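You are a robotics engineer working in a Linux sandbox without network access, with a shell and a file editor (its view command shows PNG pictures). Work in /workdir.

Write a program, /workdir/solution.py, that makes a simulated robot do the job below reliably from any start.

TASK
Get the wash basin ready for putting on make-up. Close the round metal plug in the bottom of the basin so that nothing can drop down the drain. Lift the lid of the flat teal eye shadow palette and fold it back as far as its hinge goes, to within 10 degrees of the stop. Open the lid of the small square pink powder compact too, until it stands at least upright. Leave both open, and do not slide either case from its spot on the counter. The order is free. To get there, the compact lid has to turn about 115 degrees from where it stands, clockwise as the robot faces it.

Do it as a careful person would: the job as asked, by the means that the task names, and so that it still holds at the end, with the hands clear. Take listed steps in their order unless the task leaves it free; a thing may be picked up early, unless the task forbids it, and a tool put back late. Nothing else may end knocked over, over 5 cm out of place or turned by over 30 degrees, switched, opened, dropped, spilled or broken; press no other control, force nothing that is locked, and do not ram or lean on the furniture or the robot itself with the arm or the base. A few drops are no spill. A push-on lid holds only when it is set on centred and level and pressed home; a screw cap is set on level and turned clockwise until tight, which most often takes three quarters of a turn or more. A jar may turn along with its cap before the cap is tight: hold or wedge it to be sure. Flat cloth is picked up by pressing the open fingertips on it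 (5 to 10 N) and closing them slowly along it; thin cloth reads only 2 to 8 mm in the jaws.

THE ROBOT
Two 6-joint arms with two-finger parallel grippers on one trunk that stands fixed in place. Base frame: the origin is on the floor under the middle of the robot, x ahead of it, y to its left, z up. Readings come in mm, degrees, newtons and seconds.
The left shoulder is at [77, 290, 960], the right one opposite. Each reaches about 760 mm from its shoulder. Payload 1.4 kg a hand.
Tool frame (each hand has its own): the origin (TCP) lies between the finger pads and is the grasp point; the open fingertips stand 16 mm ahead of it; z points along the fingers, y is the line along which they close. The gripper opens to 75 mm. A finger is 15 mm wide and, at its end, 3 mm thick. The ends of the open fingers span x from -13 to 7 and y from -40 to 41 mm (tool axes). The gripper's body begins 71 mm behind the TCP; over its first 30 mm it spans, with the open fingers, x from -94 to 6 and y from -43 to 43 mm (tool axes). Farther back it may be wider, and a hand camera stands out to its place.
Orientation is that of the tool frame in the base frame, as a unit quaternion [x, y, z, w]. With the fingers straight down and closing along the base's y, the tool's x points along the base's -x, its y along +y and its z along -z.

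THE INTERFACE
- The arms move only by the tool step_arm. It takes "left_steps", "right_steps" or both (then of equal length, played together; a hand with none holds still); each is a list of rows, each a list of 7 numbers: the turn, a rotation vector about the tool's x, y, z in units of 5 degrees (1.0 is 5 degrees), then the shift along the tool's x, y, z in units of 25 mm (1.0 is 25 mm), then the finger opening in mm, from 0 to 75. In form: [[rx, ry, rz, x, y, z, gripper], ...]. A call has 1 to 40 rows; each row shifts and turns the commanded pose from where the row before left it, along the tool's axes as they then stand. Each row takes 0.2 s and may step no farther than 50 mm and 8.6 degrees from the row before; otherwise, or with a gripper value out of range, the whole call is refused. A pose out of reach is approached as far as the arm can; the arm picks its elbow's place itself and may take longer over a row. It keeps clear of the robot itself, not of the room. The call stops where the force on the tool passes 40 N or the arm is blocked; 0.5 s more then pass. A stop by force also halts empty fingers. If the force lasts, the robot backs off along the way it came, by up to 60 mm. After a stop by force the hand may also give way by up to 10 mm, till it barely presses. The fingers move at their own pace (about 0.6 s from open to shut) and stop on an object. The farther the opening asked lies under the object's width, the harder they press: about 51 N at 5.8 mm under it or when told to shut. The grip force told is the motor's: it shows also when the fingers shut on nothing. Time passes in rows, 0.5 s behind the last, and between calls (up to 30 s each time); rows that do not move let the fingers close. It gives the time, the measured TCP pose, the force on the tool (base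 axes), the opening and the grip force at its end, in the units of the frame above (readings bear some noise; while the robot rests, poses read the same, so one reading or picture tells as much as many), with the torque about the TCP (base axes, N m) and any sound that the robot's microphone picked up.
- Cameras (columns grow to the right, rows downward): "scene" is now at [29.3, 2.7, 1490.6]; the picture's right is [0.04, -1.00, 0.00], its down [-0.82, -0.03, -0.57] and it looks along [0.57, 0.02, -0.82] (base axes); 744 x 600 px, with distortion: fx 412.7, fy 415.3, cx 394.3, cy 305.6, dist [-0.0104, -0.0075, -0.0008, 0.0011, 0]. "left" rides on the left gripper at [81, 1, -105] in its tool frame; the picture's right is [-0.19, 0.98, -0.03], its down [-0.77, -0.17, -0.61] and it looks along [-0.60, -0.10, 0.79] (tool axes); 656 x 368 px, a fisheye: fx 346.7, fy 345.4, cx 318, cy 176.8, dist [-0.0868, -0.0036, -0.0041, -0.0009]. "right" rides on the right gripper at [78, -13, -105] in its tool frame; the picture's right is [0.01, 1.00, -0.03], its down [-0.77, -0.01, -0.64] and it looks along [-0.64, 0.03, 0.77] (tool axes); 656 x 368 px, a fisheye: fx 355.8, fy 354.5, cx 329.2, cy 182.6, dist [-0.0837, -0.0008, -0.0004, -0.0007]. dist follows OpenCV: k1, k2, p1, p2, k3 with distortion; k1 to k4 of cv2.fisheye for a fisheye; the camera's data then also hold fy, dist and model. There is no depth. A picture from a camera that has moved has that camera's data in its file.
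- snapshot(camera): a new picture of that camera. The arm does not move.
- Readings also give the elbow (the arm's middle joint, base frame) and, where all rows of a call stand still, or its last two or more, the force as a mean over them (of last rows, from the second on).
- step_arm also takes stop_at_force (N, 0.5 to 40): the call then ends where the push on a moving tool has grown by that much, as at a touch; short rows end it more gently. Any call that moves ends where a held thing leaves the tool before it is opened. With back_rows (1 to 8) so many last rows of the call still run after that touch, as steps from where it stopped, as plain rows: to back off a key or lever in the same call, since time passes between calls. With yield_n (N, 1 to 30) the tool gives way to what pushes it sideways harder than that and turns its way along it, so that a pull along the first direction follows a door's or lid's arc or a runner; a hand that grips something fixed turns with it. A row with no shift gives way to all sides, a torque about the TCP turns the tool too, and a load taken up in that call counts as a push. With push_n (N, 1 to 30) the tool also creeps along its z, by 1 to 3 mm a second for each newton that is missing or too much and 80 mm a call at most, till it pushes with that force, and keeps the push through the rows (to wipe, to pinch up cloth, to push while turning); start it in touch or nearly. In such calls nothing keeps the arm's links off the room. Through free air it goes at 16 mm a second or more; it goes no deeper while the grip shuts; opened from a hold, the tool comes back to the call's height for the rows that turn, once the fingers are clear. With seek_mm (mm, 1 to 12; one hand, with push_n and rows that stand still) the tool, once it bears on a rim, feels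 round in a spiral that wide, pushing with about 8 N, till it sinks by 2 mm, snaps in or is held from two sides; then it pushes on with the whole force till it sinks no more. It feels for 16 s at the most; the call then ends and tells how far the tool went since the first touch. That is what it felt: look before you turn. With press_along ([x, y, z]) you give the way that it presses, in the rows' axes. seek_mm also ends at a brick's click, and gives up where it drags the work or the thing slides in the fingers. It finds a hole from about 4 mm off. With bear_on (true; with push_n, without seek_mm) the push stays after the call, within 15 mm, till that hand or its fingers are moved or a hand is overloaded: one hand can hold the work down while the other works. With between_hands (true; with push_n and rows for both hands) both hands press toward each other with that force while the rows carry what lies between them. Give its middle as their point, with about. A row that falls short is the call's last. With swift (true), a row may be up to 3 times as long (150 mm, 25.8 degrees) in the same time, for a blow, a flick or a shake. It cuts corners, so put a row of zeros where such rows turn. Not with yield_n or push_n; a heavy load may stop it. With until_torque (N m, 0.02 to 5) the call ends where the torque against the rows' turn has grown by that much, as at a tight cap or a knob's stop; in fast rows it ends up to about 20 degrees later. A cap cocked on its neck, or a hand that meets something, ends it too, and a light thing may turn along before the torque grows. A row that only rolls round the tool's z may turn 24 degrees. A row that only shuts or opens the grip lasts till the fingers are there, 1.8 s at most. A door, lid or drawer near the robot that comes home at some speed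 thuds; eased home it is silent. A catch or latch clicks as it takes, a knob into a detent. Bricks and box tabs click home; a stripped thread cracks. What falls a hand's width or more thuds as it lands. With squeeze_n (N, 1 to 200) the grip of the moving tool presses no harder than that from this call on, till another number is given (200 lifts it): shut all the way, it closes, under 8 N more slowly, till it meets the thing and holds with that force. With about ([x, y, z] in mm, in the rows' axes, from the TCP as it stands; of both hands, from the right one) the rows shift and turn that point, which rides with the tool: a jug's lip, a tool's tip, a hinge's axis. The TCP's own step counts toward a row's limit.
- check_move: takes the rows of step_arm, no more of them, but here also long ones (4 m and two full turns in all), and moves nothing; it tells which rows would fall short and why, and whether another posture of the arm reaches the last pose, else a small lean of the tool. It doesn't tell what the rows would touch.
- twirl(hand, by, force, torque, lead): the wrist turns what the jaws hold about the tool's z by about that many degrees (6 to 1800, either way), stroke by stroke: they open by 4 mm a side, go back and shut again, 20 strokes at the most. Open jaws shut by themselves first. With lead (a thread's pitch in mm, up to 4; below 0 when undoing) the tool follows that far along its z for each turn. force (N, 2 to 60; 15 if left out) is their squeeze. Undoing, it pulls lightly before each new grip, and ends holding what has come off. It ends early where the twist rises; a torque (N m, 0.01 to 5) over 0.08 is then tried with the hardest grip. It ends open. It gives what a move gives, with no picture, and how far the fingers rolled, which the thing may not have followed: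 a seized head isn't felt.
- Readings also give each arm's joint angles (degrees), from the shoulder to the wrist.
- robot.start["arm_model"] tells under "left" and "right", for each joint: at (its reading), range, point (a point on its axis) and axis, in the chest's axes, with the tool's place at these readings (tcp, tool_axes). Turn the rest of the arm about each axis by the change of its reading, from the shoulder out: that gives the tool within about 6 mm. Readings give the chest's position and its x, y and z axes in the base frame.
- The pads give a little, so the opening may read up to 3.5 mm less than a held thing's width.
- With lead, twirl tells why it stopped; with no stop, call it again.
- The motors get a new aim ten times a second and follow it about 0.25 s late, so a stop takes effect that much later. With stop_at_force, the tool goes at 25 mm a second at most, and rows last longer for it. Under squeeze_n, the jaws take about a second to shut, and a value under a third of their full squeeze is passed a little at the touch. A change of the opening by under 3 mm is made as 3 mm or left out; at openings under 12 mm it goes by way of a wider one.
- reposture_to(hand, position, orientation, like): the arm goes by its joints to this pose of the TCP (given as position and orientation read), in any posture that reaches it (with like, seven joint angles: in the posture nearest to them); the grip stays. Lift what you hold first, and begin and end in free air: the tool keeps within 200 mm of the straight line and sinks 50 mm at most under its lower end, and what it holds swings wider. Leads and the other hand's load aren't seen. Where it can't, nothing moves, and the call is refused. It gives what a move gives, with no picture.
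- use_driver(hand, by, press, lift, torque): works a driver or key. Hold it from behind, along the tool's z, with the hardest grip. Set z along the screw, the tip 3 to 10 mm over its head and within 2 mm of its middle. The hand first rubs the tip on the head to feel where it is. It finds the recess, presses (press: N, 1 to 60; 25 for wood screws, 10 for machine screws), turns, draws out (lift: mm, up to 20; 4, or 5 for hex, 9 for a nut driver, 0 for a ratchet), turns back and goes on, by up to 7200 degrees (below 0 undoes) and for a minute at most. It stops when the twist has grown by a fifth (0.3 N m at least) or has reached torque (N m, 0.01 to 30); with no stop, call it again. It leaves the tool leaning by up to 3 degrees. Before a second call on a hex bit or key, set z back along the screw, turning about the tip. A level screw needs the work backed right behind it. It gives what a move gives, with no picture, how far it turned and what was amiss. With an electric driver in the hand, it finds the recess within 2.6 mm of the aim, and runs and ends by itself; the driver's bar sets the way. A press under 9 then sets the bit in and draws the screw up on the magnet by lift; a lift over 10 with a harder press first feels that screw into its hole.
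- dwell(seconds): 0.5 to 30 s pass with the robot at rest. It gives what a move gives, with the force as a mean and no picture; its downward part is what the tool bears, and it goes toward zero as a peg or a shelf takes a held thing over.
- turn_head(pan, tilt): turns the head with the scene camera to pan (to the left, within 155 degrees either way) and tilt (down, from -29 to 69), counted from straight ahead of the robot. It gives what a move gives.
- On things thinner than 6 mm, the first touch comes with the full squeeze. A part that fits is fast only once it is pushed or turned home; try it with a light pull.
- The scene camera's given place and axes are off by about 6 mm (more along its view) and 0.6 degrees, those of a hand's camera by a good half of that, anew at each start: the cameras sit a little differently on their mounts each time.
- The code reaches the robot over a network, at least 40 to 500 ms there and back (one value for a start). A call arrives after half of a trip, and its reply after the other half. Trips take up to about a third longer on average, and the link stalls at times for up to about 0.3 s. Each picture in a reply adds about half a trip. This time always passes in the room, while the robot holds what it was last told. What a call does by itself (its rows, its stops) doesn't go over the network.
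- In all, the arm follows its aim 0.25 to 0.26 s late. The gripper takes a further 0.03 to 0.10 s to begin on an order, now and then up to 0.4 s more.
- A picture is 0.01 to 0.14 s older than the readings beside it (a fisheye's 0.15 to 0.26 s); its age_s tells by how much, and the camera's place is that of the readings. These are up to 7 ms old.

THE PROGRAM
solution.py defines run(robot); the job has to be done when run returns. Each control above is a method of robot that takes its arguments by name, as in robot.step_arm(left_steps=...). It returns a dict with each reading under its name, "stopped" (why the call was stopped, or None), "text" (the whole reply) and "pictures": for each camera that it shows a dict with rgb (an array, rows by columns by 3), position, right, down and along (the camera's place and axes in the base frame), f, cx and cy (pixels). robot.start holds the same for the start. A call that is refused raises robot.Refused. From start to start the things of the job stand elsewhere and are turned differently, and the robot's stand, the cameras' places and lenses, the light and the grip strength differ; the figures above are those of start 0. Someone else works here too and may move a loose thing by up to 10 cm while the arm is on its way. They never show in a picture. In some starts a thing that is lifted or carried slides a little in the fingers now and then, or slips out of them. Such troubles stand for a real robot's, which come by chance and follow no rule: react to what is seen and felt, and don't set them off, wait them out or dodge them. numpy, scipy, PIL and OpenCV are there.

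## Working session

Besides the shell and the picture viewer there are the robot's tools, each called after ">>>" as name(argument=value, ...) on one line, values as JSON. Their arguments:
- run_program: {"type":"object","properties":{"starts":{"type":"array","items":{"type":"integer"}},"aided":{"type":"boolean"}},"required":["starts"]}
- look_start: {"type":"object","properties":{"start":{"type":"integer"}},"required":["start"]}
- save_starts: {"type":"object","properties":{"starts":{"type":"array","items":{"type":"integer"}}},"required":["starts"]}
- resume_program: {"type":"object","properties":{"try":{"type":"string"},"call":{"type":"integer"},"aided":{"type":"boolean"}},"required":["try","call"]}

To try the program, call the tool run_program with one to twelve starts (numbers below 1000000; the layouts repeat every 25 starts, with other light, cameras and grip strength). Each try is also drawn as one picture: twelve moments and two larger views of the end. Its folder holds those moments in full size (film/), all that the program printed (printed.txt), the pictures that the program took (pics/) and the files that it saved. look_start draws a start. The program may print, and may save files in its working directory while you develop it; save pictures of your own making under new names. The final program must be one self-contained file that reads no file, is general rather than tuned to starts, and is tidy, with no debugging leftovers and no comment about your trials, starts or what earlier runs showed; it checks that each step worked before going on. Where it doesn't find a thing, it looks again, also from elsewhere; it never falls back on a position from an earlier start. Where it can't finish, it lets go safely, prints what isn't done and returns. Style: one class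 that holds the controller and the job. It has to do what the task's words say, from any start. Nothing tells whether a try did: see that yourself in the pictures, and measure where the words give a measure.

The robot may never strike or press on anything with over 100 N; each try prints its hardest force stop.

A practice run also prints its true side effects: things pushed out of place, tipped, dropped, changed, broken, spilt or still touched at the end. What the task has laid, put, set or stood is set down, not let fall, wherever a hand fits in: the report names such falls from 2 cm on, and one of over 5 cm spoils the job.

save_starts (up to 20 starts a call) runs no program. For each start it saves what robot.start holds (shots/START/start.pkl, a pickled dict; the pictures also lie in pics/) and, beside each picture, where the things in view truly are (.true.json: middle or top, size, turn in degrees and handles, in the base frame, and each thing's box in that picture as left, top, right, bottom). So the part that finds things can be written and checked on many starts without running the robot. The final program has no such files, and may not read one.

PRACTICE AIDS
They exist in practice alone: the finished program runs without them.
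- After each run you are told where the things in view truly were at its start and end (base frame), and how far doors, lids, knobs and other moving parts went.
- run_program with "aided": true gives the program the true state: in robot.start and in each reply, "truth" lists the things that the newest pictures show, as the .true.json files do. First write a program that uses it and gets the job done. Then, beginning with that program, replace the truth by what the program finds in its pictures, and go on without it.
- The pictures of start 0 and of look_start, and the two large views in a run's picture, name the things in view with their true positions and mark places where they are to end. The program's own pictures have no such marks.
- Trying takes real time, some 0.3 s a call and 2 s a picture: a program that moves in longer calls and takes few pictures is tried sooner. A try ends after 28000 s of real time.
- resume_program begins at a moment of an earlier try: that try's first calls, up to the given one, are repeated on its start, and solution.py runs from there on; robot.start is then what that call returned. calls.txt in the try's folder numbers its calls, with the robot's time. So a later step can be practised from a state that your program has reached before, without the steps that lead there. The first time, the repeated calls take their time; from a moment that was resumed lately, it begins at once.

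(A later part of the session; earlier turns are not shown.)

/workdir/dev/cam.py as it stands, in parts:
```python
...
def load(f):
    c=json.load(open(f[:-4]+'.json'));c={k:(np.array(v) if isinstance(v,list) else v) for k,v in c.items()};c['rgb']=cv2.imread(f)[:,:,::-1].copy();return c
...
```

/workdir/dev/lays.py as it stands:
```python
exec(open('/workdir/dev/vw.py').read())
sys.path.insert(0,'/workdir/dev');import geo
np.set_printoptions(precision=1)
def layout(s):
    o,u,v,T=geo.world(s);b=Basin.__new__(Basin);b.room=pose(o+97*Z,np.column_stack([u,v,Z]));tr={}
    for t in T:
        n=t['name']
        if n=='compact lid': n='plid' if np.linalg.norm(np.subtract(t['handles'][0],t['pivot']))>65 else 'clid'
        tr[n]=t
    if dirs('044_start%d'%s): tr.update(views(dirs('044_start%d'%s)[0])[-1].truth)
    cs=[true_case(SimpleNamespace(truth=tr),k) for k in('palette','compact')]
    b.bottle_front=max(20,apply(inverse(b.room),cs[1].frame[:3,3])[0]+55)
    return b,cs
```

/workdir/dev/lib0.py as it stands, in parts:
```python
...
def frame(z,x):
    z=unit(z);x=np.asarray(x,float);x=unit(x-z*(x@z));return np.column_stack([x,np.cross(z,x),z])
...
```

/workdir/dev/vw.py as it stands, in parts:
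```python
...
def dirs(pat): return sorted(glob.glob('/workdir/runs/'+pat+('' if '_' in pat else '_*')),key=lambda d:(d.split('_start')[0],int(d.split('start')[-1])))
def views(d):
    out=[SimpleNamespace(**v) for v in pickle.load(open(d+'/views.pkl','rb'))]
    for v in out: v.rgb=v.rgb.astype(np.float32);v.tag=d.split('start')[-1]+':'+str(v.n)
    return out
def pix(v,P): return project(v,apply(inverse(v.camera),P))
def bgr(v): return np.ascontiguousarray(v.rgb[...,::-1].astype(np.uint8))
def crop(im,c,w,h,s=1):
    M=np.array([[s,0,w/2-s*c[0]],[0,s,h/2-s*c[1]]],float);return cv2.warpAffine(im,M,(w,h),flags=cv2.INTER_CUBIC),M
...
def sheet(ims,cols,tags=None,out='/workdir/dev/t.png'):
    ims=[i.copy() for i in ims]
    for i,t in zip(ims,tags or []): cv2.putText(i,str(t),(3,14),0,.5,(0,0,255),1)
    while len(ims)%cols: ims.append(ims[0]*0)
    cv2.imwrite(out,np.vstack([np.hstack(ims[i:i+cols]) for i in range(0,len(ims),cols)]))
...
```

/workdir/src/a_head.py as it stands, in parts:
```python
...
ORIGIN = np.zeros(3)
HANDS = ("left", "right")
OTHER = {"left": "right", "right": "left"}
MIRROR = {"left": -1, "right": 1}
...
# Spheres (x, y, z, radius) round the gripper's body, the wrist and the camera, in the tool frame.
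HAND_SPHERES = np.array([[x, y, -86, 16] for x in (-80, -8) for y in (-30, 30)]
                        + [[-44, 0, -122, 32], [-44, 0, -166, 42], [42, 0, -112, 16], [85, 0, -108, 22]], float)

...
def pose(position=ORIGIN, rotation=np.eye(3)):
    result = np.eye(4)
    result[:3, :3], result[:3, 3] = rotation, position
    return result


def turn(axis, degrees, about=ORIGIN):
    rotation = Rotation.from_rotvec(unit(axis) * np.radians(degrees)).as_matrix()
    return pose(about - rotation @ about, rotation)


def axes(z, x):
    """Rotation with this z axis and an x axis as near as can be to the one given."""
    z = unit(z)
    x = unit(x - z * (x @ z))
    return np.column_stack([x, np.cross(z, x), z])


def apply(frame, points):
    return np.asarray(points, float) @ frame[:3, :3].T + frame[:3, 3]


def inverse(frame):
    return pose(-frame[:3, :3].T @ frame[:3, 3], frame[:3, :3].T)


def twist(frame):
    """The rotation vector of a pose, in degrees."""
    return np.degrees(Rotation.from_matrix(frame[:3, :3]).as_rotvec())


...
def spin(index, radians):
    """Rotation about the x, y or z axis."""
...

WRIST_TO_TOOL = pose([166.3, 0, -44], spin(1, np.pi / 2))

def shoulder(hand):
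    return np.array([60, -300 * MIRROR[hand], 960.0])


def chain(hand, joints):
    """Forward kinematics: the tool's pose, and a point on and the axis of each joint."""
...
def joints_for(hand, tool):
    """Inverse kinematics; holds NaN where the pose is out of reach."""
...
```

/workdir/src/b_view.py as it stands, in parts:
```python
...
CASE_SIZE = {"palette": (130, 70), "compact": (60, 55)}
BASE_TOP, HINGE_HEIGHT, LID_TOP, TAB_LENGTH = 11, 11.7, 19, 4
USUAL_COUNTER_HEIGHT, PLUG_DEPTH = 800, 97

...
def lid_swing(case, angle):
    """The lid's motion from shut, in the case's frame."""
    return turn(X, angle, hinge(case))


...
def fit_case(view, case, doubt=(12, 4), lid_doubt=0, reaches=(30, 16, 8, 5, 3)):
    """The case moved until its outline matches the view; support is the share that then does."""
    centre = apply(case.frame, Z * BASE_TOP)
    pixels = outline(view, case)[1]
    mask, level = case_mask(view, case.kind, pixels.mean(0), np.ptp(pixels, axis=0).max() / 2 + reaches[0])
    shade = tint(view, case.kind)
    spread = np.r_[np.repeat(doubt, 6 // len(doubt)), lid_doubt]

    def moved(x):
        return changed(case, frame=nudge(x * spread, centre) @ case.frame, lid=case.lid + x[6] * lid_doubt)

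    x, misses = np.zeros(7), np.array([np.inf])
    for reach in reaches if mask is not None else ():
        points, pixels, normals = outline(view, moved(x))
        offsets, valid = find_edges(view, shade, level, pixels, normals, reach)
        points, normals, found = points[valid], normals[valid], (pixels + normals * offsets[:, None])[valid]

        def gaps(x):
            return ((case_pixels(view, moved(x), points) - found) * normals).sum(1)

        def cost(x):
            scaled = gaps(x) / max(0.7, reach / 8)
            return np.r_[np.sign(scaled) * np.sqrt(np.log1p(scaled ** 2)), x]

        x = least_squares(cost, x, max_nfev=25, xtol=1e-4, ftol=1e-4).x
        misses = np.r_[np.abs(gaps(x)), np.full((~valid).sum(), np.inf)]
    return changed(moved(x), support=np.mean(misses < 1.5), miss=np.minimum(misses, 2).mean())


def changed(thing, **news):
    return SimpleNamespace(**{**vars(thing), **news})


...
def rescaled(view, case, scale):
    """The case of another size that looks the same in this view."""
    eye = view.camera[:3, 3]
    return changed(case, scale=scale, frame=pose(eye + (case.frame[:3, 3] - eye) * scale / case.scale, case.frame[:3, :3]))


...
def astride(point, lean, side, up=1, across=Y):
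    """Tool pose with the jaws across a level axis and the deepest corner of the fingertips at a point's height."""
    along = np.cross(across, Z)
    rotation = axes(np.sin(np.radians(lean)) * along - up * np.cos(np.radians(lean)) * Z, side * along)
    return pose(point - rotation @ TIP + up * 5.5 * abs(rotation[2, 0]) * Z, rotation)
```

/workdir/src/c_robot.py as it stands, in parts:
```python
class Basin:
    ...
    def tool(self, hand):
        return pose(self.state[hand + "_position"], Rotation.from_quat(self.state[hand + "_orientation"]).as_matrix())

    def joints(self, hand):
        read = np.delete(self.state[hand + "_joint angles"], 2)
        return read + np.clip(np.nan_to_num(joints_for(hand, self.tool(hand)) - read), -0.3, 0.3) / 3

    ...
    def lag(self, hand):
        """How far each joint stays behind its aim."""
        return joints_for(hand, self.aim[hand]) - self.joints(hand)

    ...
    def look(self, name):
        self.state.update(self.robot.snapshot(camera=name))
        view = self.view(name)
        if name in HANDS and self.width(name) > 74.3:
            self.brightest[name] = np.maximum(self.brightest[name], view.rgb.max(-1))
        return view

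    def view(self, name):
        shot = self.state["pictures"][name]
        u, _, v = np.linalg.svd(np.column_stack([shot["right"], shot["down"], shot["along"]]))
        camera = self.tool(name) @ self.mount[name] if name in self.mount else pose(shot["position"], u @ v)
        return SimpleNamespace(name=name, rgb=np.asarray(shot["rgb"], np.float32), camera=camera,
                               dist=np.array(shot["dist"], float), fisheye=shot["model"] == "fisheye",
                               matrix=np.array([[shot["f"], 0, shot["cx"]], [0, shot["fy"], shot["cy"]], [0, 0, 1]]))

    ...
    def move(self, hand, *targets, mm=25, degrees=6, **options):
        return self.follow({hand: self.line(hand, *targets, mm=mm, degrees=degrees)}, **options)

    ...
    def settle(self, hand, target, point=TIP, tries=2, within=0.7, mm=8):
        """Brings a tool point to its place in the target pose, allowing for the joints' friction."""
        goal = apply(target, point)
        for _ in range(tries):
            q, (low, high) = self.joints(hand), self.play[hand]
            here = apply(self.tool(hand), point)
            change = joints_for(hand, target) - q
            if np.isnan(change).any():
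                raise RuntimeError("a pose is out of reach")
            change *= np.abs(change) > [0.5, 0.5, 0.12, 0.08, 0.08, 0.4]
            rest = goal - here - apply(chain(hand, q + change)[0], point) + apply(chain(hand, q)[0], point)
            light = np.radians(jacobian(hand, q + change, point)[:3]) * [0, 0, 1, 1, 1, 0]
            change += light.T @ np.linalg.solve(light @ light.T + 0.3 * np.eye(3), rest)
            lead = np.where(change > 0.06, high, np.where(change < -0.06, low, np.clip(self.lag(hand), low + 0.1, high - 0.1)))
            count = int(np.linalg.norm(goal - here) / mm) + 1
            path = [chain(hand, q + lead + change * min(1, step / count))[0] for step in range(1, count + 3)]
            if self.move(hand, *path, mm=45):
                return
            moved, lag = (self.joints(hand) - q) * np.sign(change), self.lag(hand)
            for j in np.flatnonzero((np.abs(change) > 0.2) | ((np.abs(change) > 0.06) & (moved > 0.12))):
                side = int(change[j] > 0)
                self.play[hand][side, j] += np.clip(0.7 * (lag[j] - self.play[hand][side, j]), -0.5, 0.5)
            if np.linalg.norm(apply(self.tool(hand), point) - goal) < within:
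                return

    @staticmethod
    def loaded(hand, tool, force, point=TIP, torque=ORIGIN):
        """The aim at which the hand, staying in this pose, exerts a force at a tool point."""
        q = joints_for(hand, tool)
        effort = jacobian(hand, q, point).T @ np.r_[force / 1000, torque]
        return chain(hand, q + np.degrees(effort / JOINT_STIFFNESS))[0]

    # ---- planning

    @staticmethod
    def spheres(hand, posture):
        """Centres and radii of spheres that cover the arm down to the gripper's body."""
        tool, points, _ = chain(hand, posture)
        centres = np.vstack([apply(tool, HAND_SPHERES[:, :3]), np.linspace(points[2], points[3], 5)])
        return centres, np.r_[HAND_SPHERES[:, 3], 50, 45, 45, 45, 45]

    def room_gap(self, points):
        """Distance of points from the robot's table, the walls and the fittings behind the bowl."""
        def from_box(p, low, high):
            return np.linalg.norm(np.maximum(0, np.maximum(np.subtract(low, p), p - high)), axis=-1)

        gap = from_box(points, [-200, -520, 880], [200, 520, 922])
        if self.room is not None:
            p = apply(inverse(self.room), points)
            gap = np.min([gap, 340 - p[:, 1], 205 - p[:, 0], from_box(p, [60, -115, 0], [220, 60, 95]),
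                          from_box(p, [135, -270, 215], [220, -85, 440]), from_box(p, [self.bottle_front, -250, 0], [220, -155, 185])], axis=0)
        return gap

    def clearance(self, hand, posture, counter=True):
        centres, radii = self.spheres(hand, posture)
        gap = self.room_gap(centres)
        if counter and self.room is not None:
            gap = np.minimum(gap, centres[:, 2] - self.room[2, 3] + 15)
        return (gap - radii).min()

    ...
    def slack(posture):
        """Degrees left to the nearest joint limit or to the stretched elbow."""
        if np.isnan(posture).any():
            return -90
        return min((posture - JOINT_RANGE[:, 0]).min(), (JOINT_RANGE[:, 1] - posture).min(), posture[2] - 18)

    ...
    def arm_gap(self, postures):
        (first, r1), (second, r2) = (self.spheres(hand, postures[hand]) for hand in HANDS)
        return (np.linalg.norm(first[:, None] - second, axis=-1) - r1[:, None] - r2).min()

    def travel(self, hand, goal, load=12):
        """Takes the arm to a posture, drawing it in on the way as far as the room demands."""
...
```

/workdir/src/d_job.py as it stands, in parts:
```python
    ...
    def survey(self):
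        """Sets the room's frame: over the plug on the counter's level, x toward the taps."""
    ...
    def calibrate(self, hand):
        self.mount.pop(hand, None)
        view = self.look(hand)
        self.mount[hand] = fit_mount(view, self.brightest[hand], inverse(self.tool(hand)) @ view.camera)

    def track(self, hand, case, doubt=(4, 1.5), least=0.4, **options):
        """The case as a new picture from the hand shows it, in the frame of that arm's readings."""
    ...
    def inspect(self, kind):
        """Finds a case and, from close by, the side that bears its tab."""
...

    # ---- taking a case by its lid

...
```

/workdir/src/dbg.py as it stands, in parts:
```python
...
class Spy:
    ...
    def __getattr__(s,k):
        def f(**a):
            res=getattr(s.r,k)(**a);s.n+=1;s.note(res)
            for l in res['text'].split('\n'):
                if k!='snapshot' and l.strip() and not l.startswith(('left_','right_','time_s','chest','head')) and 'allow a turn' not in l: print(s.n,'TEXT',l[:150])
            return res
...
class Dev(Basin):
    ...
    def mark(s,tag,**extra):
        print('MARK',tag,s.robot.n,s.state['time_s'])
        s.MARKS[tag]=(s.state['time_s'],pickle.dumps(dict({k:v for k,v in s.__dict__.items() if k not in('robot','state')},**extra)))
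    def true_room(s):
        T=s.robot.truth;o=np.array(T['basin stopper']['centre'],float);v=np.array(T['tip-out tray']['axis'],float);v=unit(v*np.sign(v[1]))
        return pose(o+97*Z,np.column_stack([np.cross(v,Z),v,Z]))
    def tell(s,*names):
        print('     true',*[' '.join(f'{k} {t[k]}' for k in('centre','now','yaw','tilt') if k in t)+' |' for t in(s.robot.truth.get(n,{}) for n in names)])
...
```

View /workdir/dev/t.png

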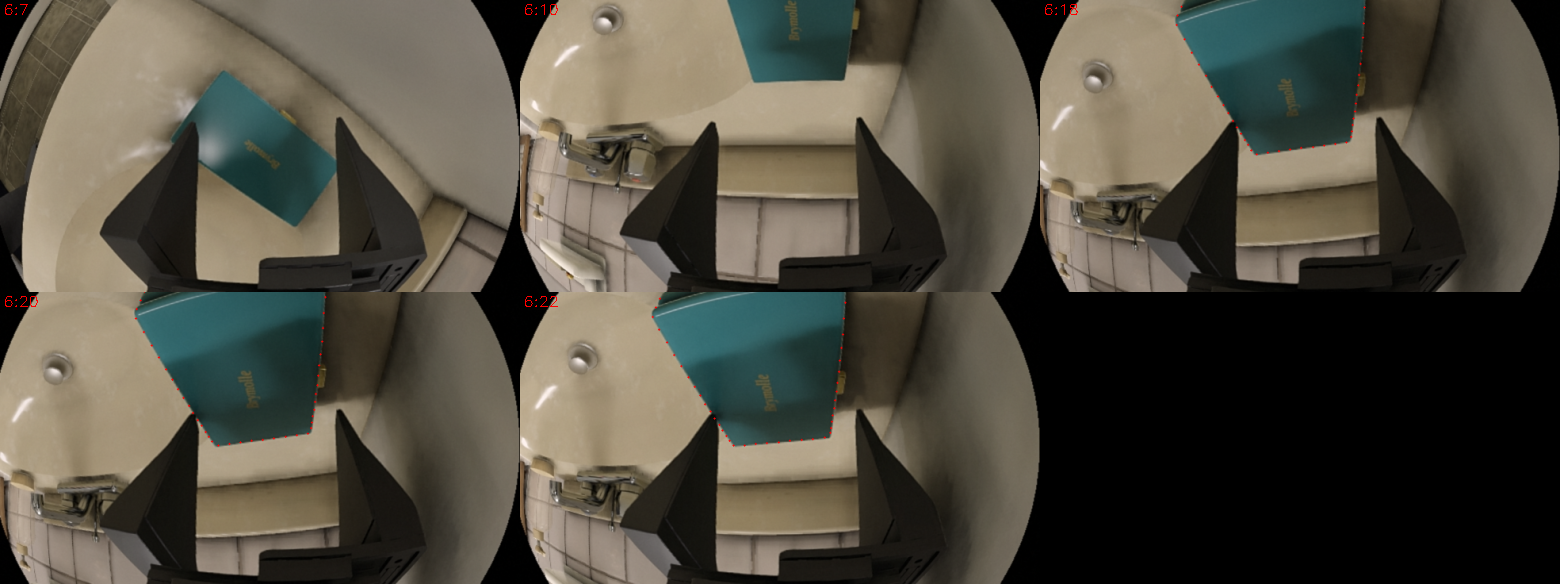

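```bash
cd /workdir && python - <<'E'
f='/workdir/src/c_robot.py';s=open(f).read()
s=s.replace("""        tool, points, _ = chain(hand, posture)
        centres = np.vstack([apply(tool, HAND_SPHERES[:, :3]), np.linspace(points[2], points[3], 5)])
        return centres, np.r_[HAND_SPHERES[:, 3], 50, 45, 45, 45, 45]
""","""        tool, points, directions = chain(hand, posture)
        motor = apply(pose(points[4], axes(-MIRROR[hand] * directions[4], directions[3])), list(product((-14, 14), (-14, 14), [77])))
        centres = np.vstack([apply(tool, HAND_SPHERES[:, :3]), motor, np.linspace(points[2], points[3], 5)])
        return centres, np.r_[HAND_SPHERES[:, 3], [14] * 4, 50, [42] * 4]
""")
s=s.replace("""            if self.move(hand, *path, mm=45):
                return""","""            if self.move(hand, *path, mm=45) or "leant" in self.state["text"]:
                raise RuntimeError(f"the {hand} arm is in something's way")""")
open(f,'w').write(s)
f='/workdir/src/b_view.py';s=open(f).read()
s=s.replace("""        misses = np.r_[np.abs(gaps(x)), np.full((~valid).sum(), np.inf)]
""","""        shown = ((pixels > 4) & (pixels < np.array(shade.shape[::-1]) - 5)).all(1).sum()
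        misses = np.r_[np.abs(gaps(x)), np.full(max(0, max(shown, len(pixels) // 2) - len(points)), np.inf)]
""")
open(f,'w').write(s)
f='/workdir/src/dbg.py';s=open(f).read()
s=s.replace("'chest','head')","'chest','head','stops so')")
open(f,'w').write(s)
E
src/mk j2
```

```text
(no output)
```

>>> run_program(starts=[6], aided=true)

```text
start 6: the program ran to its end; ended at 18 s after 12 calls; force stops 0; side effects: none; picture: runs/046_start6/film.png
truly, at the start (base frame, mm): basin stopper middle [532.0, 342.0, 703.0], slid to 14.0 (shut 0.0, open 14.0); compact lid middle [513.0, 607.0, 817.0], turned to -0.0 degrees (shut 0.0, open 115.0); compact lid middle [438.0, 104.0, 816.0], turned to -0.0 degrees (shut 0.0, open 115.0); powder compact middle [438.0, 104.0, 806.0], turned 75.0 degrees; tip-out tray middle [333.0, 392.0, 667.0], turned to -0.0 degrees (shut 0.0, open 40.0); soap pump middle [605.0, 150.0, 974.0], slid to -0.0 (shut 0.0, open 12.0); soap bottle middle [606.0, 143.0, 877.0], turned -113.0 degrees; eye shadow palette middle [513.0, 606.0, 807.0], turned 173.0 degrees; bathroom light switch middle [280.0, 686.0, 1205.0], turned to 50.0 degrees (shut 0.0, open 50.0); fan switch middle [332.0, 683.0, 1195.0], turned to -0.0 degrees (shut 0.0, open 50.0); bath soap box middle [691.0, 113.0, 1057.0], turned -93.0 degrees
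truly, at the end (base frame, mm): basin stopper middle [532.0, 342.0, 703.0], slid to 14.0 (shut 0.0, open 14.0); compact lid middle [513.0, 607.0, 817.0], turned to -0.0 degrees (shut 0.0, open 115.0); compact lid middle [438.0, 104.0, 816.0], turned to -0.0 degrees (shut 0.0, open 115.0); eye shadow palette middle [513.0, 606.0, 807.0], turned 173.0 degrees; hot basin tap middle [687.0, 361.0, 849.0], turned to 0.0 degrees (shut 0.0, open 120.0); drain lift rod middle [701.0, 305.0, 871.0], slid to -0.0 (shut 0.0, open 20.0); tip-out tray middle [333.0, 392.0, 667.0], turned to -0.0 degrees (shut 0.0, open 40.0); cold basin tap middle [681.0, 251.0, 849.0], turned to 0.0 degrees (shut 0.0, open 120.0); fan switch middle [332.0, 683.0, 1195.0], turned to -0.0 degrees (shut 0.0, open 50.0); bathroom light switch middle [280.0, 686.0, 1205.0], turned to 50.0 degrees (shut 0.0, open 50.0)
truly, parts that move: basin stopper slides from 0 (shut) to 14 (open) mm: 14 at the start, 14 to 14 on the way, 14 at the end; compact lid turns from 0 (shut) to 115 (open) degrees: -0 at the start, -0 to -0 on the way, -0 at the end; compact lid turns from 0 (shut) to 115 (open) degrees: -0 at the start, -0 to -0 on the way, -0 at the end; tip-out tray turns from 0 (shut) to 40 (open) degrees: -0 at the start, -0 to -0 on the way, -0 at the end; soap pump slides from 0 (shut) to 12 (open) mm: -0 at the start, -0 to -0 on the way, -0 at the end; bathroom light switch turns from 0 (shut) to 50 (open) degrees: 50 at the start, 50 to 50 on the way, 50 at the end; fan switch turns from 0 (shut) to 50 (open) degrees: -0 at the start, -0 to -0 on the way, -0 at the end; hot basin tap turns from 0 (shut) to 120 (open) degrees: 0 at the start, 0 to 0 on the way, 0 at the end
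 0.  -80.9] -103.61760312387194
11 l sup 0.77 k 0.965 lid 0 tip [53.3 -8.3 69.6] y [-0.9 57.3  0.7] g 75.0 | true 509 572 815 -0.0
MARK pre 11 16.4
12 TEXT the left forearm leant on something, up to 11 N
12 TEXT stopped in row 4 (left hand): the arm was blocked; the commanded pose is now the measured one
Traceback (most recent call last):
  File "solution.py", line 785, in run
    try: job(b)
         ~~~^^^
  File "solution.py", line 793, in job
    case=b.pinch(case,g);b.mark('held',case=case,g=g)
  File "solution.py", line 726, in pinch
    case = self.close_in(case, grip)
  File "solution.py", line 707, in close_in
    self.settle(hand, case.frame @ hover, tries=1, mm=15)
    ~~~~~~~~~~~^^^^^^^^^^^^^^^^^^^^^^^^^^^^^^^^^^^^^^^^^^
  File "solution.py", line 530, in settle
    raise RuntimeError(f"the {hand} arm is in something's way")
RuntimeError: the left arm is in something's way
```

```bash
cd /workdir && dev/last
```

```text
[  0.3 -14.9   0.    1. ]
8 l sup 0.88 k 0.965 lid 0 tip [-21.8   9.5  79.5] y [42.3 34.4 17.7] g 75.0 | true 509 572 815 -0.0
[53.7  0.  12.5] [ 58.8   0.  -80.9] -103.61760312387194
11 l sup 0.77 k 0.965 lid 0 tip [53.3 -8.3 69.6] y [-0.9 57.3  0.7] g 75.0 | true 509 572 815 -0.0
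MARK pre 11 16.4
12 TEXT the left forearm leant on something, up to 11 N
12 TEXT stopped in row 4 (left hand): the arm was blocked; the commanded pose is now the measured one
Traceback (most recent call last):
  File "solution.py", line 785, in run
    try: job(b)
         ~~~^^^
  File "solution.py", line 793, in job
    case=b.pinch(case,g);b.mark('held',case=case,g=g)
  File "solution.py", line 726, in pinch
    case = self.close_in(case, grip)
  File "solution.py", line 707, in close_in
    self.settle(hand, case.frame @ hover, tries=1, mm=15)
    ~~~~~~~~~~~^^^^^^^^^^^^^^^^^^^^^^^^^^^^^^^^^^^^^^^^^^
  File "solution.py", line 530, in settle
    raise RuntimeError(f"the {hand} arm is in something's way")
RuntimeError: the left arm is in something's way
runs/046_start6 12 18.1 s step_arm
```

```bash
cd /workdir && cat > dev/q2.py <<'E'
exec(open('/workdir/dev/lays.py').read())
b,cs=layout(6)
for r,ns in(('045',(12,21)),('046',(12,))):
  d=dirs(r)[0];L=pickle.load(open(d+'/log.pkl','rb'))['log'];V=[v for v in views(d) if hasattr(v,'fit')]
  for e in L:
    if e['n'] in ns:
        v=[v for v in V if v.n<e['n']][-1];f=rescaled(v,SimpleNamespace(**v.fit),cs[0].scale)
        C,rr=b.spheres('left',e['q']);print(r,e['n'],(b.room_gap(C)-rr).round(),'case read-true',apply(inverse(b.room),f.frame[:3,3])-apply(inverse(b.room),cs[0].frame[:3,3]),twist(f.frame@inverse(cs[0].frame)))
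ims=[]
for s,h in((6,'left'),(15,'left'),(0,'right')):
    st=pickle.load(open(f'shots/{s}/start.pkl','rb'));b.state=st;b.mount={};v=b.view('scene');C,r=b.spheres(h,b.joints(h))
    im,M=crop((255*(bgr(v)/255.)**.5).astype(np.uint8),pix(v,C[5]),520,600,2.4)
    for c,x in zip(C,r):
        p=M@np.r_[pix(v,c),1];cv2.circle(im,(int(p[0]),int(p[1])),int(2.4*x*v.matrix[0,0]/apply(inverse(v.camera),c)[2]),(0,0,255),1)
    ims.append(im)
sheet(ims,3)
E
python dev/q2.py
```

```text
045 12 [ 96.  36.  91.  31.  47.  36.  57.  47.  28.  34.   6.  12. 127. 167. 130.  92.  53.] case read-true [-3.4  7.1  0.8] [ 0.5  2.7 -0.3]
045 21 [ 92.  32.  85.  25.  44.  36.  51.  41.  27.  34.   6.  12. 138. 162. 133.  94.  54.] case read-true [-1.2  2.6  1.2] [ 1.4  2.1 -0.1]
046 12 [ 95.  35.  90.  30.  46.  35.  56.  47.  28.  36.   6.  14. 130. 164. 133.  94.  56.] case read-true [-2.6  5.6  1.9] [ 0.2  3.2 -0.3]
```

View /workdir/dev/t.png

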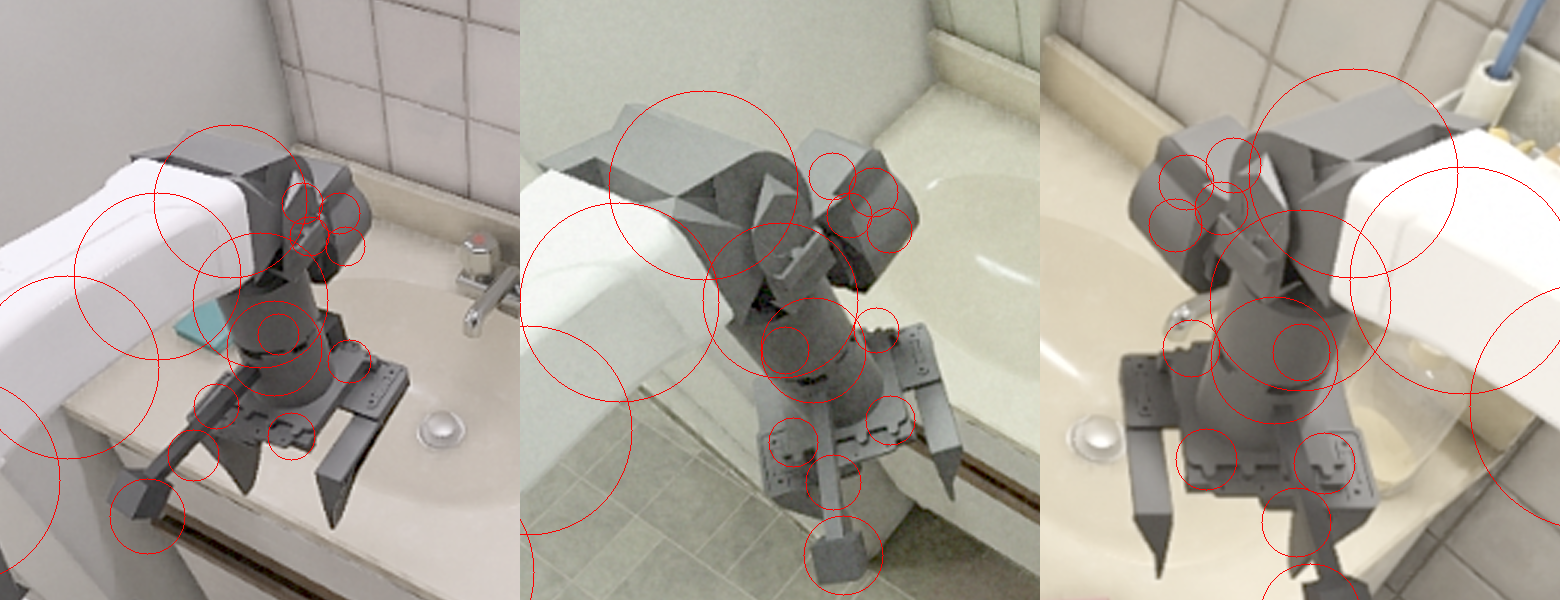

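```bash
cd /workdir && python - <<'E'
f='/workdir/src/c_robot.py';s=open(f).read()
s=s.replace("product((-14, 14), (-14, 14), [77])","product((-17, 17), (-17, 17), [81])").replace("[14] * 4","[16] * 4")
open(f,'w').write(s)
f='/workdir/src/a_head.py';s=open(f).read()
s=s.replace("""[[x, y, -86, 16] for x in (-80, -8) for y in (-30, 30)]
""","""[[x, y, z, 14] for x, z in ((-76, -72), (-8, -48), (-16, -76)) for y in (-46, 46)]
""")
open(f,'w').write(s)
E
sed -i 's/PLUG_DEPTH = 800, 97/PLUG_DEPTH = 800, 113/' src/b_view.py
cat > dev/q.py <<'E'
exec(open('dev/lays.py').read())
for s in range(25):
    b,cs=layout(s);c=cs[0];W,D=np.array(CASE_SIZE[c.kind])*c.scale;h='left';rad=(c.frame[:3,3]-shoulder(h))[:2];L=inverse(b.room)@c.frame
    o=f'{s:2d} r{np.linalg.norm(rad):.0f} d{np.degrees(np.angle((c.frame[0,1]+1j*c.frame[1,1])/(rad[0]+1j*rad[1]))):4.0f} uv {L[0,3]:4.0f} {L[1,3]:.0f} n{np.degrees(np.arctan2(L[1,1],L[0,1])):4.0f} '
    A=[];B=[];C=[]
    def ok(h,T):
        q=joints_for(h,T);sl=b.slack(q)
        if sl>4:
            cl=b.clearance(h,q)
            if cl>10: return round(sl),round(cl)
    for yaw,roll in sorted(product(range(-25,26,5),(-10,-7,-4,0,4,7,10)),key=lambda x:abs(x[0])+.5*abs(x[1])):
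      for lean,side,al in product(range(-50,51,5),(1,-1),(-56,-35,-20,20,35,56)):
        P=np.array([al,0,10]);r=ok(h,c.frame@turn(Z,yaw)@turn(X,roll,P)@astride(P,lean,side))
        if r:A.append((min(r[0],20)+min(r[1],25)-.05*abs(al),lean,side,al,'y',yaw,'r',roll,*r))
      if A: break
    for yaw,roll in sorted(product(range(-20,21,5),range(-25,26,5)),key=lambda x:abs(x[0])+.5*abs(x[1])):
      for lean,side in product(range(-50,31,5),(1,-1)):
        P=np.array([0,D/2+3,13]);r=ok(h,c.frame@turn(Z,yaw)@turn(Y,roll,P)@astride(P,lean,side,across=-X))
        if r:B.append((min(r[0],20)+min(r[1],25)-.3*max(lean,0),lean,side,'y',yaw,'r',roll,*r))
      if B: break
    for ang in (115,120,125,130,110,135,100,90,80,70,60,50,40):
      for hh,lean,side,al in product(HANDS,range(-80,81,10),(1,-1),(-W/2+12,0,W/2-12)):
        r=ok(hh,c.frame@lid_swing(c,ang)@pose([al,D/2-12,15],spin(0,-np.pi/2))@astride(ORIGIN,lean,side))
        if r:C.append((min(r[0],20)+min(r[1],25)-.1*abs(lean)-.05*abs(al),ang,hh[0],lean,round(al),*r))
      if C: break
    print(o,'%-27s T %-23s X %s'%tuple(' '.join(map(str,max(x)[1:])) if x else '-' for x in(A,B,C)))
E
python dev/q.py
```

```text
 0 r700 d 134 uv  -82 251 n 168  50 -1 -56 y 0 r -7 10 23    T -50 1 y 0 r -15 19 22   X 115 r 70 -52 36 28
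 1 r418 d -13 uv -188 251 n  38  -10 -1 20 y 0 r 0 29 33     T 30 -1 y 0 r 10 68 18    X 115 l -10 0 25 29
 2 r548 d 129 uv  -79 253 n 137  45 -1 20 y 0 r 0 58 33      T 5 1 y 0 r -15 12 15     X 115 l 60 0 30 47
 3 r578 d-166 uv  -70 273 n-169  45 -1 20 y -25 r -10 14 26  T -50 1 y 0 r 0 70 13     X 70 l 0 -54 7 11
 4 r571 d  58 uv -166 263 n  99  50 -1 -56 y 0 r 0 56 19     T 30 1 y 5 r -10 7 11     X 115 l 10 0 23 110
 5 r699 d-179 uv  -58 265 n-145  -                           T -45 1 y 0 r 0 28 40     X 40 l 0 0 32 43
 6 r547 d  49 uv  -32 264 n  86  25 -1 35 y 0 r 4 24 11      T 30 1 y 15 r -10 9 10    X 115 l 0 0 24 56
 7 r596 d 108 uv -160 245 n 151  45 -1 20 y 0 r 0 52 34      T -15 1 y 0 r -15 22 23   X 115 l 50 0 31 68
 8 r626 d -59 uv  -82 245 n -26  -35 1 20 y 0 r 0 20 61      T 30 -1 y 0 r 20 10 51    X 115 l -50 0 75 33
 9 r675 d -47 uv -167 273 n  -4  -50 1 56 y 0 r 0 16 22      T -                       X 115 l -40 0 48 41
10 r649 d 114 uv -142 248 n 152  45 -1 -20 y 0 r 0 38 34     T -30 1 y 0 r -20 12 10   X 115 l 70 0 33 25
11 r550 d  27 uv  -27 277 n  68  25 -1 56 y 0 r 7 17 11      T 30 -1 y -20 r 25 21 11  X 115 l 0 0 46 81
12 r615 d -61 uv -140 249 n -24  -35 1 20 y 0 r 0 32 59      T 30 -1 y 0 r 20 22 50    X 115 l -50 0 78 30
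13 r622 d  49 uv -150 263 n  90  50 -1 35 y 0 r 7 35 18      T 30 1 y 15 r -15 7 18    X 115 l 20 0 37 104
14 r686 d  78 uv  -73 274 n 116  45 -1 -35 y 0 r 0 32 29     T -                       X 115 l 50 0 33 67
15 r678 d  66 uv -160 272 n 104  45 -1 -56 y 0 r 0 40 26     T -                       X 115 l 40 0 30 95
16 r714 d  64 uv  -22 277 n  97  50 -1 -56 y 0 r 4 30 19     T -                       X 115 l 50 0 33 74
17 r465 d 103 uv -117 265 n 150  45 -1 20 y 0 r 0 59 29      T 20 1 y 0 r 0 16 16      X 115 l 30 0 40 77
18 r717 d  11 uv   25 258 n  45  -                           T -                       X 120 l 0 -56 19 26
19 r613 d  54 uv -186 269 n 100  50 -1 -56 y 0 r 0 53 12     T 30 1 y 10 r -10 7 11    X 115 l 20 0 37 104
20 r596 d  90 uv -157 268 n 130  45 -1 -20 y 0 r 0 71 34     T 20 1 y 0 r -20 17 24    X 115 l 40 0 40 99
21 r536 d  -5 uv  -90 256 n  38  -5 -1 20 y 0 r 4 14 25      T 30 -1 y 0 r 10 44 14    X 115 l 0 0 39 45
22 r556 d  58 uv  -31 280 n 101  50 -1 -56 y 0 r 4 59 19     T 30 1 y 10 r -25 14 13   X 115 l 10 0 33 81
23 r578 d-161 uv  -82 242 n-158  -15 -1 -56 y 0 r -10 12 34  T -20 1 y 0 r 0 32 41     X 70 l -20 -58 13 26
24 r715 d  25 uv  -28 262 n  55  -                           T -                       X 115 l 50 0 27 25
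```

```bash
cd /workdir && python - <<'E'
f='/workdir/src/c_robot.py';s=open(f).read()
a=s.index("    def room_gap");b=s.index("    @staticmethod\n    def slack")
s=s[:a]+'''    def room_gap(self, points):
        """Distance of points from the robot's table, the walls and the fittings behind the bowl."""
        p = apply(inverse(self.room), points)
        taps = from_box(p, [60, -115, 0], [220, 60, 95])
        shelf = from_box(p, [135, -270, 215], [220, -85, 440])
        bottle = from_box(p, [self.bottle_front, -250, 0], [220, -155, 185])
        switches = from_box(p, [-290, 315, 360], [-190, 340, 440])
        table = from_box(points, [-200, -520, 880], [200, 520, 922])
        return np.min([340 - p[:, 1], 205 - p[:, 0], taps, shelf, bottle, switches, table], axis=0)

    def clearance(self, hand, posture):
        """The arm's distance from the room; the counter, whose height is seen best, counts as 15 mm lower."""
        centres, radii = self.spheres(hand, posture)
        counter = from_box(apply(inverse(self.room), centres), [-230, -285, -800], [220, 340, 0]) + 15
        return (np.minimum(self.room_gap(centres), counter) - radii).min()

'''+s[b:]
open(f,'w').write(s)
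f='/workdir/src/a_head.py';s=open(f).read()
s=s.replace("WRIST_TO_TOOL = pose(",'''def from_box(points, low, high):
    return np.linalg.norm(np.maximum(0, np.maximum(np.subtract(low, points), points - high)), axis=-1)


WRIST_TO_TOOL = pose(''',1)
open(f,'w').write(s)
f='/workdir/src/d_job.py';s=open(f).read()
s=s[:s.index("    # ---- taking a case")]
open(f,'w').write(s)
E
cat > src/e_case.py <<'E'
    # ---- gripping a case

    @staticmethod
    def depth_grip(case, x, lean, side, up=1, roll=0):
        """A pinch across the case's depth, from above (up = 1) on the lid or from below on the base."""
        tab = TAB_LENGTH * (up > 0 and abs(x) < 5)
        height = 12 * case.scale - 0.5 * abs(roll) if up > 0 else 7.5 * case.scale
        point = np.array([x, tab / 2, height])
        return SimpleNamespace(frame=turn(X, roll, point) @ astride(point, lean, side, up), point=point, up=up, roll=roll,
                               span=CASE_SIZE[case.kind][1] + tab, cost=0.1 * abs(lean) + 0.15 * abs(x) + 1.5 * abs(roll))

    def lid_grips(self, case):
        if case.kind == "compact":
            places, rolls = [0], [0]
        else:
            end = CASE_SIZE[case.kind][0] * case.scale / 2 - 10
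            places, rolls = [side * x for x in (21, 36, end) for side in (-1, 1)], (-8, -4, 0, 4, 8)
        return [self.depth_grip(case, x, lean, side, roll=roll)
                for x, lean, side, roll in product(places, range(-60, 61, 4), (1, -1), rolls)]

    def best_grip(self, frame, grips, hands=HANDS):
        """The hand and the grip that suit a case in this pose best."""
        best = SimpleNamespace(score=-np.inf)
        for grip, hand in product(sorted(grips, key=lambda grip: grip.cost), hands):
            posture = joints_for(hand, frame @ grip.frame)
            slack = self.slack(posture)
            score = min(slack, 25) - 2 * max(0, 14 - slack) - grip.cost
            if slack > 3 and score > best.score:
                gap = self.clearance(hand, posture)
                score -= max(0, 35 - gap) + 5 * max(0, 19 - gap)
                if gap > 0 and score > best.score:
                    best = changed(grip, hand=hand, score=score)
        if best.score == -np.inf:
            raise RuntimeError("no grip is within reach")
        return best

    def close_in(self, case, grip):
        """Brings the open jaws astride the case. Where they barely fit, one finger goes first and feels for its side."""
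        hand, out = grip.hand, grip.up * Z
        depth = abs(LID_TOP * case.scale * (grip.up > 0) - grip.point[2])
        spare = 75 - grip.span * case.scale
        hover, deep = pose(out * (depth + 12)) @ grip.frame, pose(-out) @ grip.frame
        if spare < 14:
            lead = -1 if grip.roll < 0 else 1
            first = grip.point - 37.5 * lead * Y
            level = turn(X, -grip.roll, grip.point) @ grip.frame
            beside = pose(out * (depth - 5) + spare / 2 * lead * Y) @ turn(X, 8 * lead * grip.up, first) @ level
            hover = pose(14 * out - 5 * lead * Y) @ beside
        for rise in (12, 0):
            self.settle(hand, case.frame @ pose(rise * out) @ hover, tries=1, mm=15)
            case = self.track(hand, case)
        if spare < 14:
            for gap in (4, -0.5):
                self.settle(hand, case.frame @ pose(-gap * lead * Y) @ beside, tries=1)
                case = self.track(hand, case, (2, 1))
            deep = pose((spare / 2 + 2) * lead * Y) @ deep
        self.settle(hand, case.frame @ deep, tries=1, mm=2)
        return self.track(hand, case, (2, 1))

    def pinch(self, case, grip):
        """Pinches the case across its depth, which also tells its size."""
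        hand = grip.hand
        case = self.close_in(case, grip)
        width = self.grip(hand, 0, squeeze_n=20) + 0.4
        if abs(width / grip.span / case.scale - 1) > 0.06:
            raise RuntimeError(f"the {hand} hand has missed the {case.kind}")
        self.grip(hand, 0, squeeze_n=200)
        return self.track(hand, rescaled(self.view(hand), case, width / grip.span), (2, 1.5))

    # ---- working with both hands

    def meeting(self, holder, held, grips):
        """A posture in which the holder offers the case, and the other hand's grip on it."""
        hand, found = OTHER[holder], []
        now = self.joints(holder)
        for rotation in Rotation.random(500, 1).as_matrix():
            for y, z in product((-80, 0, 80), (1060, 1150)) if rotation[2, 2] > -0.3 else ():
                frame = pose([380, y, z], rotation)
                offer = joints_for(holder, frame @ inverse(held))
                ease = min(self.slack(offer), 35)
                for grip in grips if ease > 15 else ():
                    take = joints_for(hand, frame @ grip.frame)
                    score = ease + min(self.slack(take), 45) - grip.cost - 0.05 * np.abs(offer - now).sum()
                    found.append((score, frame, offer, take, grip))
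        for _, frame, offer, take, grip in sorted(found, key=lambda item: -item[0]):
            postures = [take] + [joints_for(hand, frame @ tool) for tool in grip.also]
            if self.clearance(holder, offer) > 40 and all(
                    self.slack(q) > 10 and self.clearance(hand, q) > 40 and self.arm_gap({holder: offer, hand: q}) > 20
                    for q in postures):
                return offer, changed(grip, hand=hand)
        raise RuntimeError("the hands find no place to meet")

    def base_grips(self, case, upper):
        """Pinches from below that pass the fingers of the upper grip."""
        x = upper.point[0] - 22 * np.sign(upper.point[0])
        grips = [self.depth_grip(case, x, lean, side, up=-1) for lean in (-30, -15, 0, 15, 30) for side in (1, -1)]
        return [changed(grip, also=[pose(-70 * Z) @ grip.frame, lid_swing(case, -AJAR) @ grip.frame]) for grip in grips]

    def unlatch(self, case, hand):
        """Swings the base, which this hand holds, away from the lid."""
        frame = self.aim[hand] @ inverse(self.tool(hand)) @ case.frame
        self.move(hand, *[frame @ lid_swing(case, -angle) @ inverse(frame) @ self.aim[hand] for angle in np.linspace(0, AJAR, 15)])
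E
echo 'AJAR = 35' >> src/b_view.py
cat > dev/j2.py <<'E'
def job(b):
  st=globals().get('FROM','')
  if not st:
    b.survey();print(inverse(b.true_room())@b.room[:,3]);b.calibrate('right')
    case=b.inspect('palette');g=b.best_grip(case.frame,b.lid_grips(case));h=g.hand;print(g.point,g.frame[:3,2]*100,g.score)
    b.travel(h,joints_for(h,case.frame@pose(20*Z-30*g.frame[:3,2])@g.frame));b.calibrate(h)
    case=b.track(h,case,(12,3))
    case=b.pinch(case,g);b.home=case
    held=inverse(b.tool(h))@case.frame
    b.move(h,pose(40*Z-30*b.aim[h][:3,2])@b.aim[h],mm=10)
    c2=b.track(h,changed(case,frame=b.tool(h)@held));b.case=case;b.g=g;b.held=inverse(b.tool(h))@c2.frame;b.mark('up');st='up'
  h=b.g.hand;o=OTHER[h]
  if st=='up':
    t0=time.time();q,g2=b.meeting(h,b.held,b.base_grips(b.case,b.g));print(q,time.time()-t0)
    b.travel(h,q,60);case=changed(b.case,frame=b.tool(h)@b.held);print('up',case.frame[:3,2],'n',case.frame[:3,1])
    b.travel(o,joints_for(o,case.frame@g2.also[0]));b.calibrate(o)
    case=b.track(o,case,(18,4));b.case=b.pinch(case,g2);b.mark('both');st='both'
  if st=='both':
    b.look('scene');b.unlatch(b.case,o);b.look('scene');b.look(h);b.look(o);b.tell('plid');print(b.lag(h),b.lag(o),b.width(h),b.width(o));b.mark('ajar')
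E
src/mk j2
```

```text
(no output)
```

>>> run_program(starts=[6], aided=true)

```text
start 6: the program ran to its end; ended at 30 s after 22 calls; force stops 0; side effects: palette/lid is still touched; picture: runs/047_start6/film.png
truly, at the start (base frame, mm): basin stopper middle [532.0, 342.0, 703.0], slid to 14.0 (shut 0.0, open 14.0); compact lid middle [513.0, 607.0, 817.0], turned to -0.0 degrees (shut 0.0, open 115.0); compact lid middle [438.0, 104.0, 816.0], turned to -0.0 degrees (shut 0.0, open 115.0); powder compact middle [438.0, 104.0, 806.0], turned 75.0 degrees; tip-out tray middle [333.0, 392.0, 667.0], turned to -0.0 degrees (shut 0.0, open 40.0); soap pump middle [605.0, 150.0, 974.0], slid to -0.0 (shut 0.0, open 12.0); soap bottle middle [606.0, 143.0, 877.0], turned -113.0 degrees; eye shadow palette middle [513.0, 606.0, 807.0], turned 173.0 degrees; bathroom light switch middle [280.0, 686.0, 1205.0], turned to 50.0 degrees (shut 0.0, open 50.0); fan switch middle [332.0, 683.0, 1195.0], turned to -0.0 degrees (shut 0.0, open 50.0); bath soap box middle [691.0, 113.0, 1057.0], turned -93.0 degrees
truly, at the end (base frame, mm): basin stopper middle [532.0, 342.0, 703.0], slid to 14.0 (shut 0.0, open 14.0); compact lid middle [519.0, 645.0, 815.0], turned to -0.0 degrees (shut 0.0, open 115.0); compact lid middle [438.0, 104.0, 816.0], turned to -0.0 degrees (shut 0.0, open 115.0); eye shadow palette middle [519.0, 645.0, 806.0], turned -176.0 degrees; hot basin tap middle [687.0, 361.0, 849.0], turned to 0.0 degrees (shut 0.0, open 120.0); tip-out tray middle [333.0, 392.0, 667.0], turned to -0.0 degrees (shut 0.0, open 40.0); drain lift rod middle [701.0, 305.0, 871.0], slid to -0.0 (shut 0.0, open 20.0); cold basin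 tap middle [681.0, 251.0, 849.0], turned to 0.0 degrees (shut 0.0, open 120.0); fan switch middle [332.0, 683.0, 1195.0], turned to -0.0 degrees (shut 0.0, open 50.0)
truly, parts that move: basin stopper slides from 0 (shut) to 14 (open) mm: 14 at the start, 14 to 14 on the way, 14 at the end; compact lid turns from 0 (shut) to 115 (open) degrees: -0 at the start, -0 to -0 on the way, -0 at the end; compact lid turns from 0 (shut) to 115 (open) degrees: -0 at the start, -0 to -0 on the way, -0 at the end; tip-out tray turns from 0 (shut) to 40 (open) degrees: -0 at the start, -0 to -0 on the way, -0 at the end; soap pump slides from 0 (shut) to 12 (open) mm: -0 at the start, -0 to -0 on the way, -0 at the end; bathroom light switch turns from 0 (shut) to 50 (open) degrees: 50 at the start, 50 to 50 on the way, 50 at the end; fan switch turns from 0 (shut) to 50 (open) degrees: -0 at the start, -0 to -0 on the way, -0 at the end; hot basin tap turns from 0 (shut) to 120 (open) degrees: 0 at the start, 0 to 0 on the way, 0 at the end
7  53.6] y [-0.6 56.8  7.8] g 75.0 | true 509 572 815 -0.0
13 l sup 1.00 k 0.965 lid 0 tip [21.9 -1.6 51.8] y [-0.5 56.6  8.7] g 75.0 | true 509 572 815 -0.0
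15 l sup 1.00 k 0.965 lid 0 tip [18.5 -1.5 33.1] y [ 0.1 56.7  8.1] g 75.0 | true 509 572 815 -0.0
17 l sup 0.99 k 0.965 lid 0 tip [20.7 -0.3 21.8] y [ 0.1 56.7  8. ] g 75.0 | true 509 572 815 -0.0
19 l sup 0.79 k 0.965 lid 0 tip [18.9  1.4 17.9] y [ 0.1 56.6  8.8] g 75.0 | true 509 572 815 -0.0
21 l sup 0.63 k 0.965 lid 0 tip [21.6  1.4 16.9] y [ 2.  56.8  7.4] g 75.0 | true 512 575 815 -0.0
Traceback (most recent call last):
  File "solution.py", line 830, in run
    try: job(b)
         ~~~^^^
  File "solution.py", line 840, in job
    case=b.pinch(case,g);b.home=case
  File "solution.py", line 749, in pinch
    raise RuntimeError(f"the {hand} hand has missed the {case.kind}")
RuntimeError: the left hand has missed the palette
```

```bash
cd /workdir && dev/last
```

```text
[10.5 -8.4  0.   1. ]
8 l sup 0.88 k 0.965 lid 0 tip [-22.4   9.9  78.6] y [42.4 34.3 17.6] g 75.0 | true 509 572 815 -0.0
[21.   0.   7.6] [ 40.7  12.7 -90.5] -5.097156716049586
11 l sup 1.00 k 0.965 lid 0 tip [ 30.9 -12.7  53.6] y [-0.6 56.8  7.8] g 75.0 | true 509 572 815 -0.0
13 l sup 1.00 k 0.965 lid 0 tip [21.9 -1.6 51.8] y [-0.5 56.6  8.7] g 75.0 | true 509 572 815 -0.0
15 l sup 1.00 k 0.965 lid 0 tip [18.5 -1.5 33.1] y [ 0.1 56.7  8.1] g 75.0 | true 509 572 815 -0.0
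17 l sup 0.99 k 0.965 lid 0 tip [20.7 -0.3 21.8] y [ 0.1 56.7  8. ] g 75.0 | true 509 572 815 -0.0
19 l sup 0.79 k 0.965 lid 0 tip [18.9  1.4 17.9] y [ 0.1 56.6  8.8] g 75.0 | true 509 572 815 -0.0
21 l sup 0.63 k 0.965 lid 0 tip [21.6  1.4 16.9] y [ 2.  56.8  7.4] g 75.0 | true 512 575 815 -0.0
Traceback (most recent call last):
  File "solution.py", line 830, in run
    try: job(b)
         ~~~^^^
  File "solution.py", line 840, in job
    case=b.pinch(case,g);b.home=case
  File "solution.py", line 749, in pinch
    raise RuntimeError(f"the {hand} hand has missed the {case.kind}")
RuntimeError: the left hand has missed the palette
runs/047_start6 22 30.0 s step_arm
```

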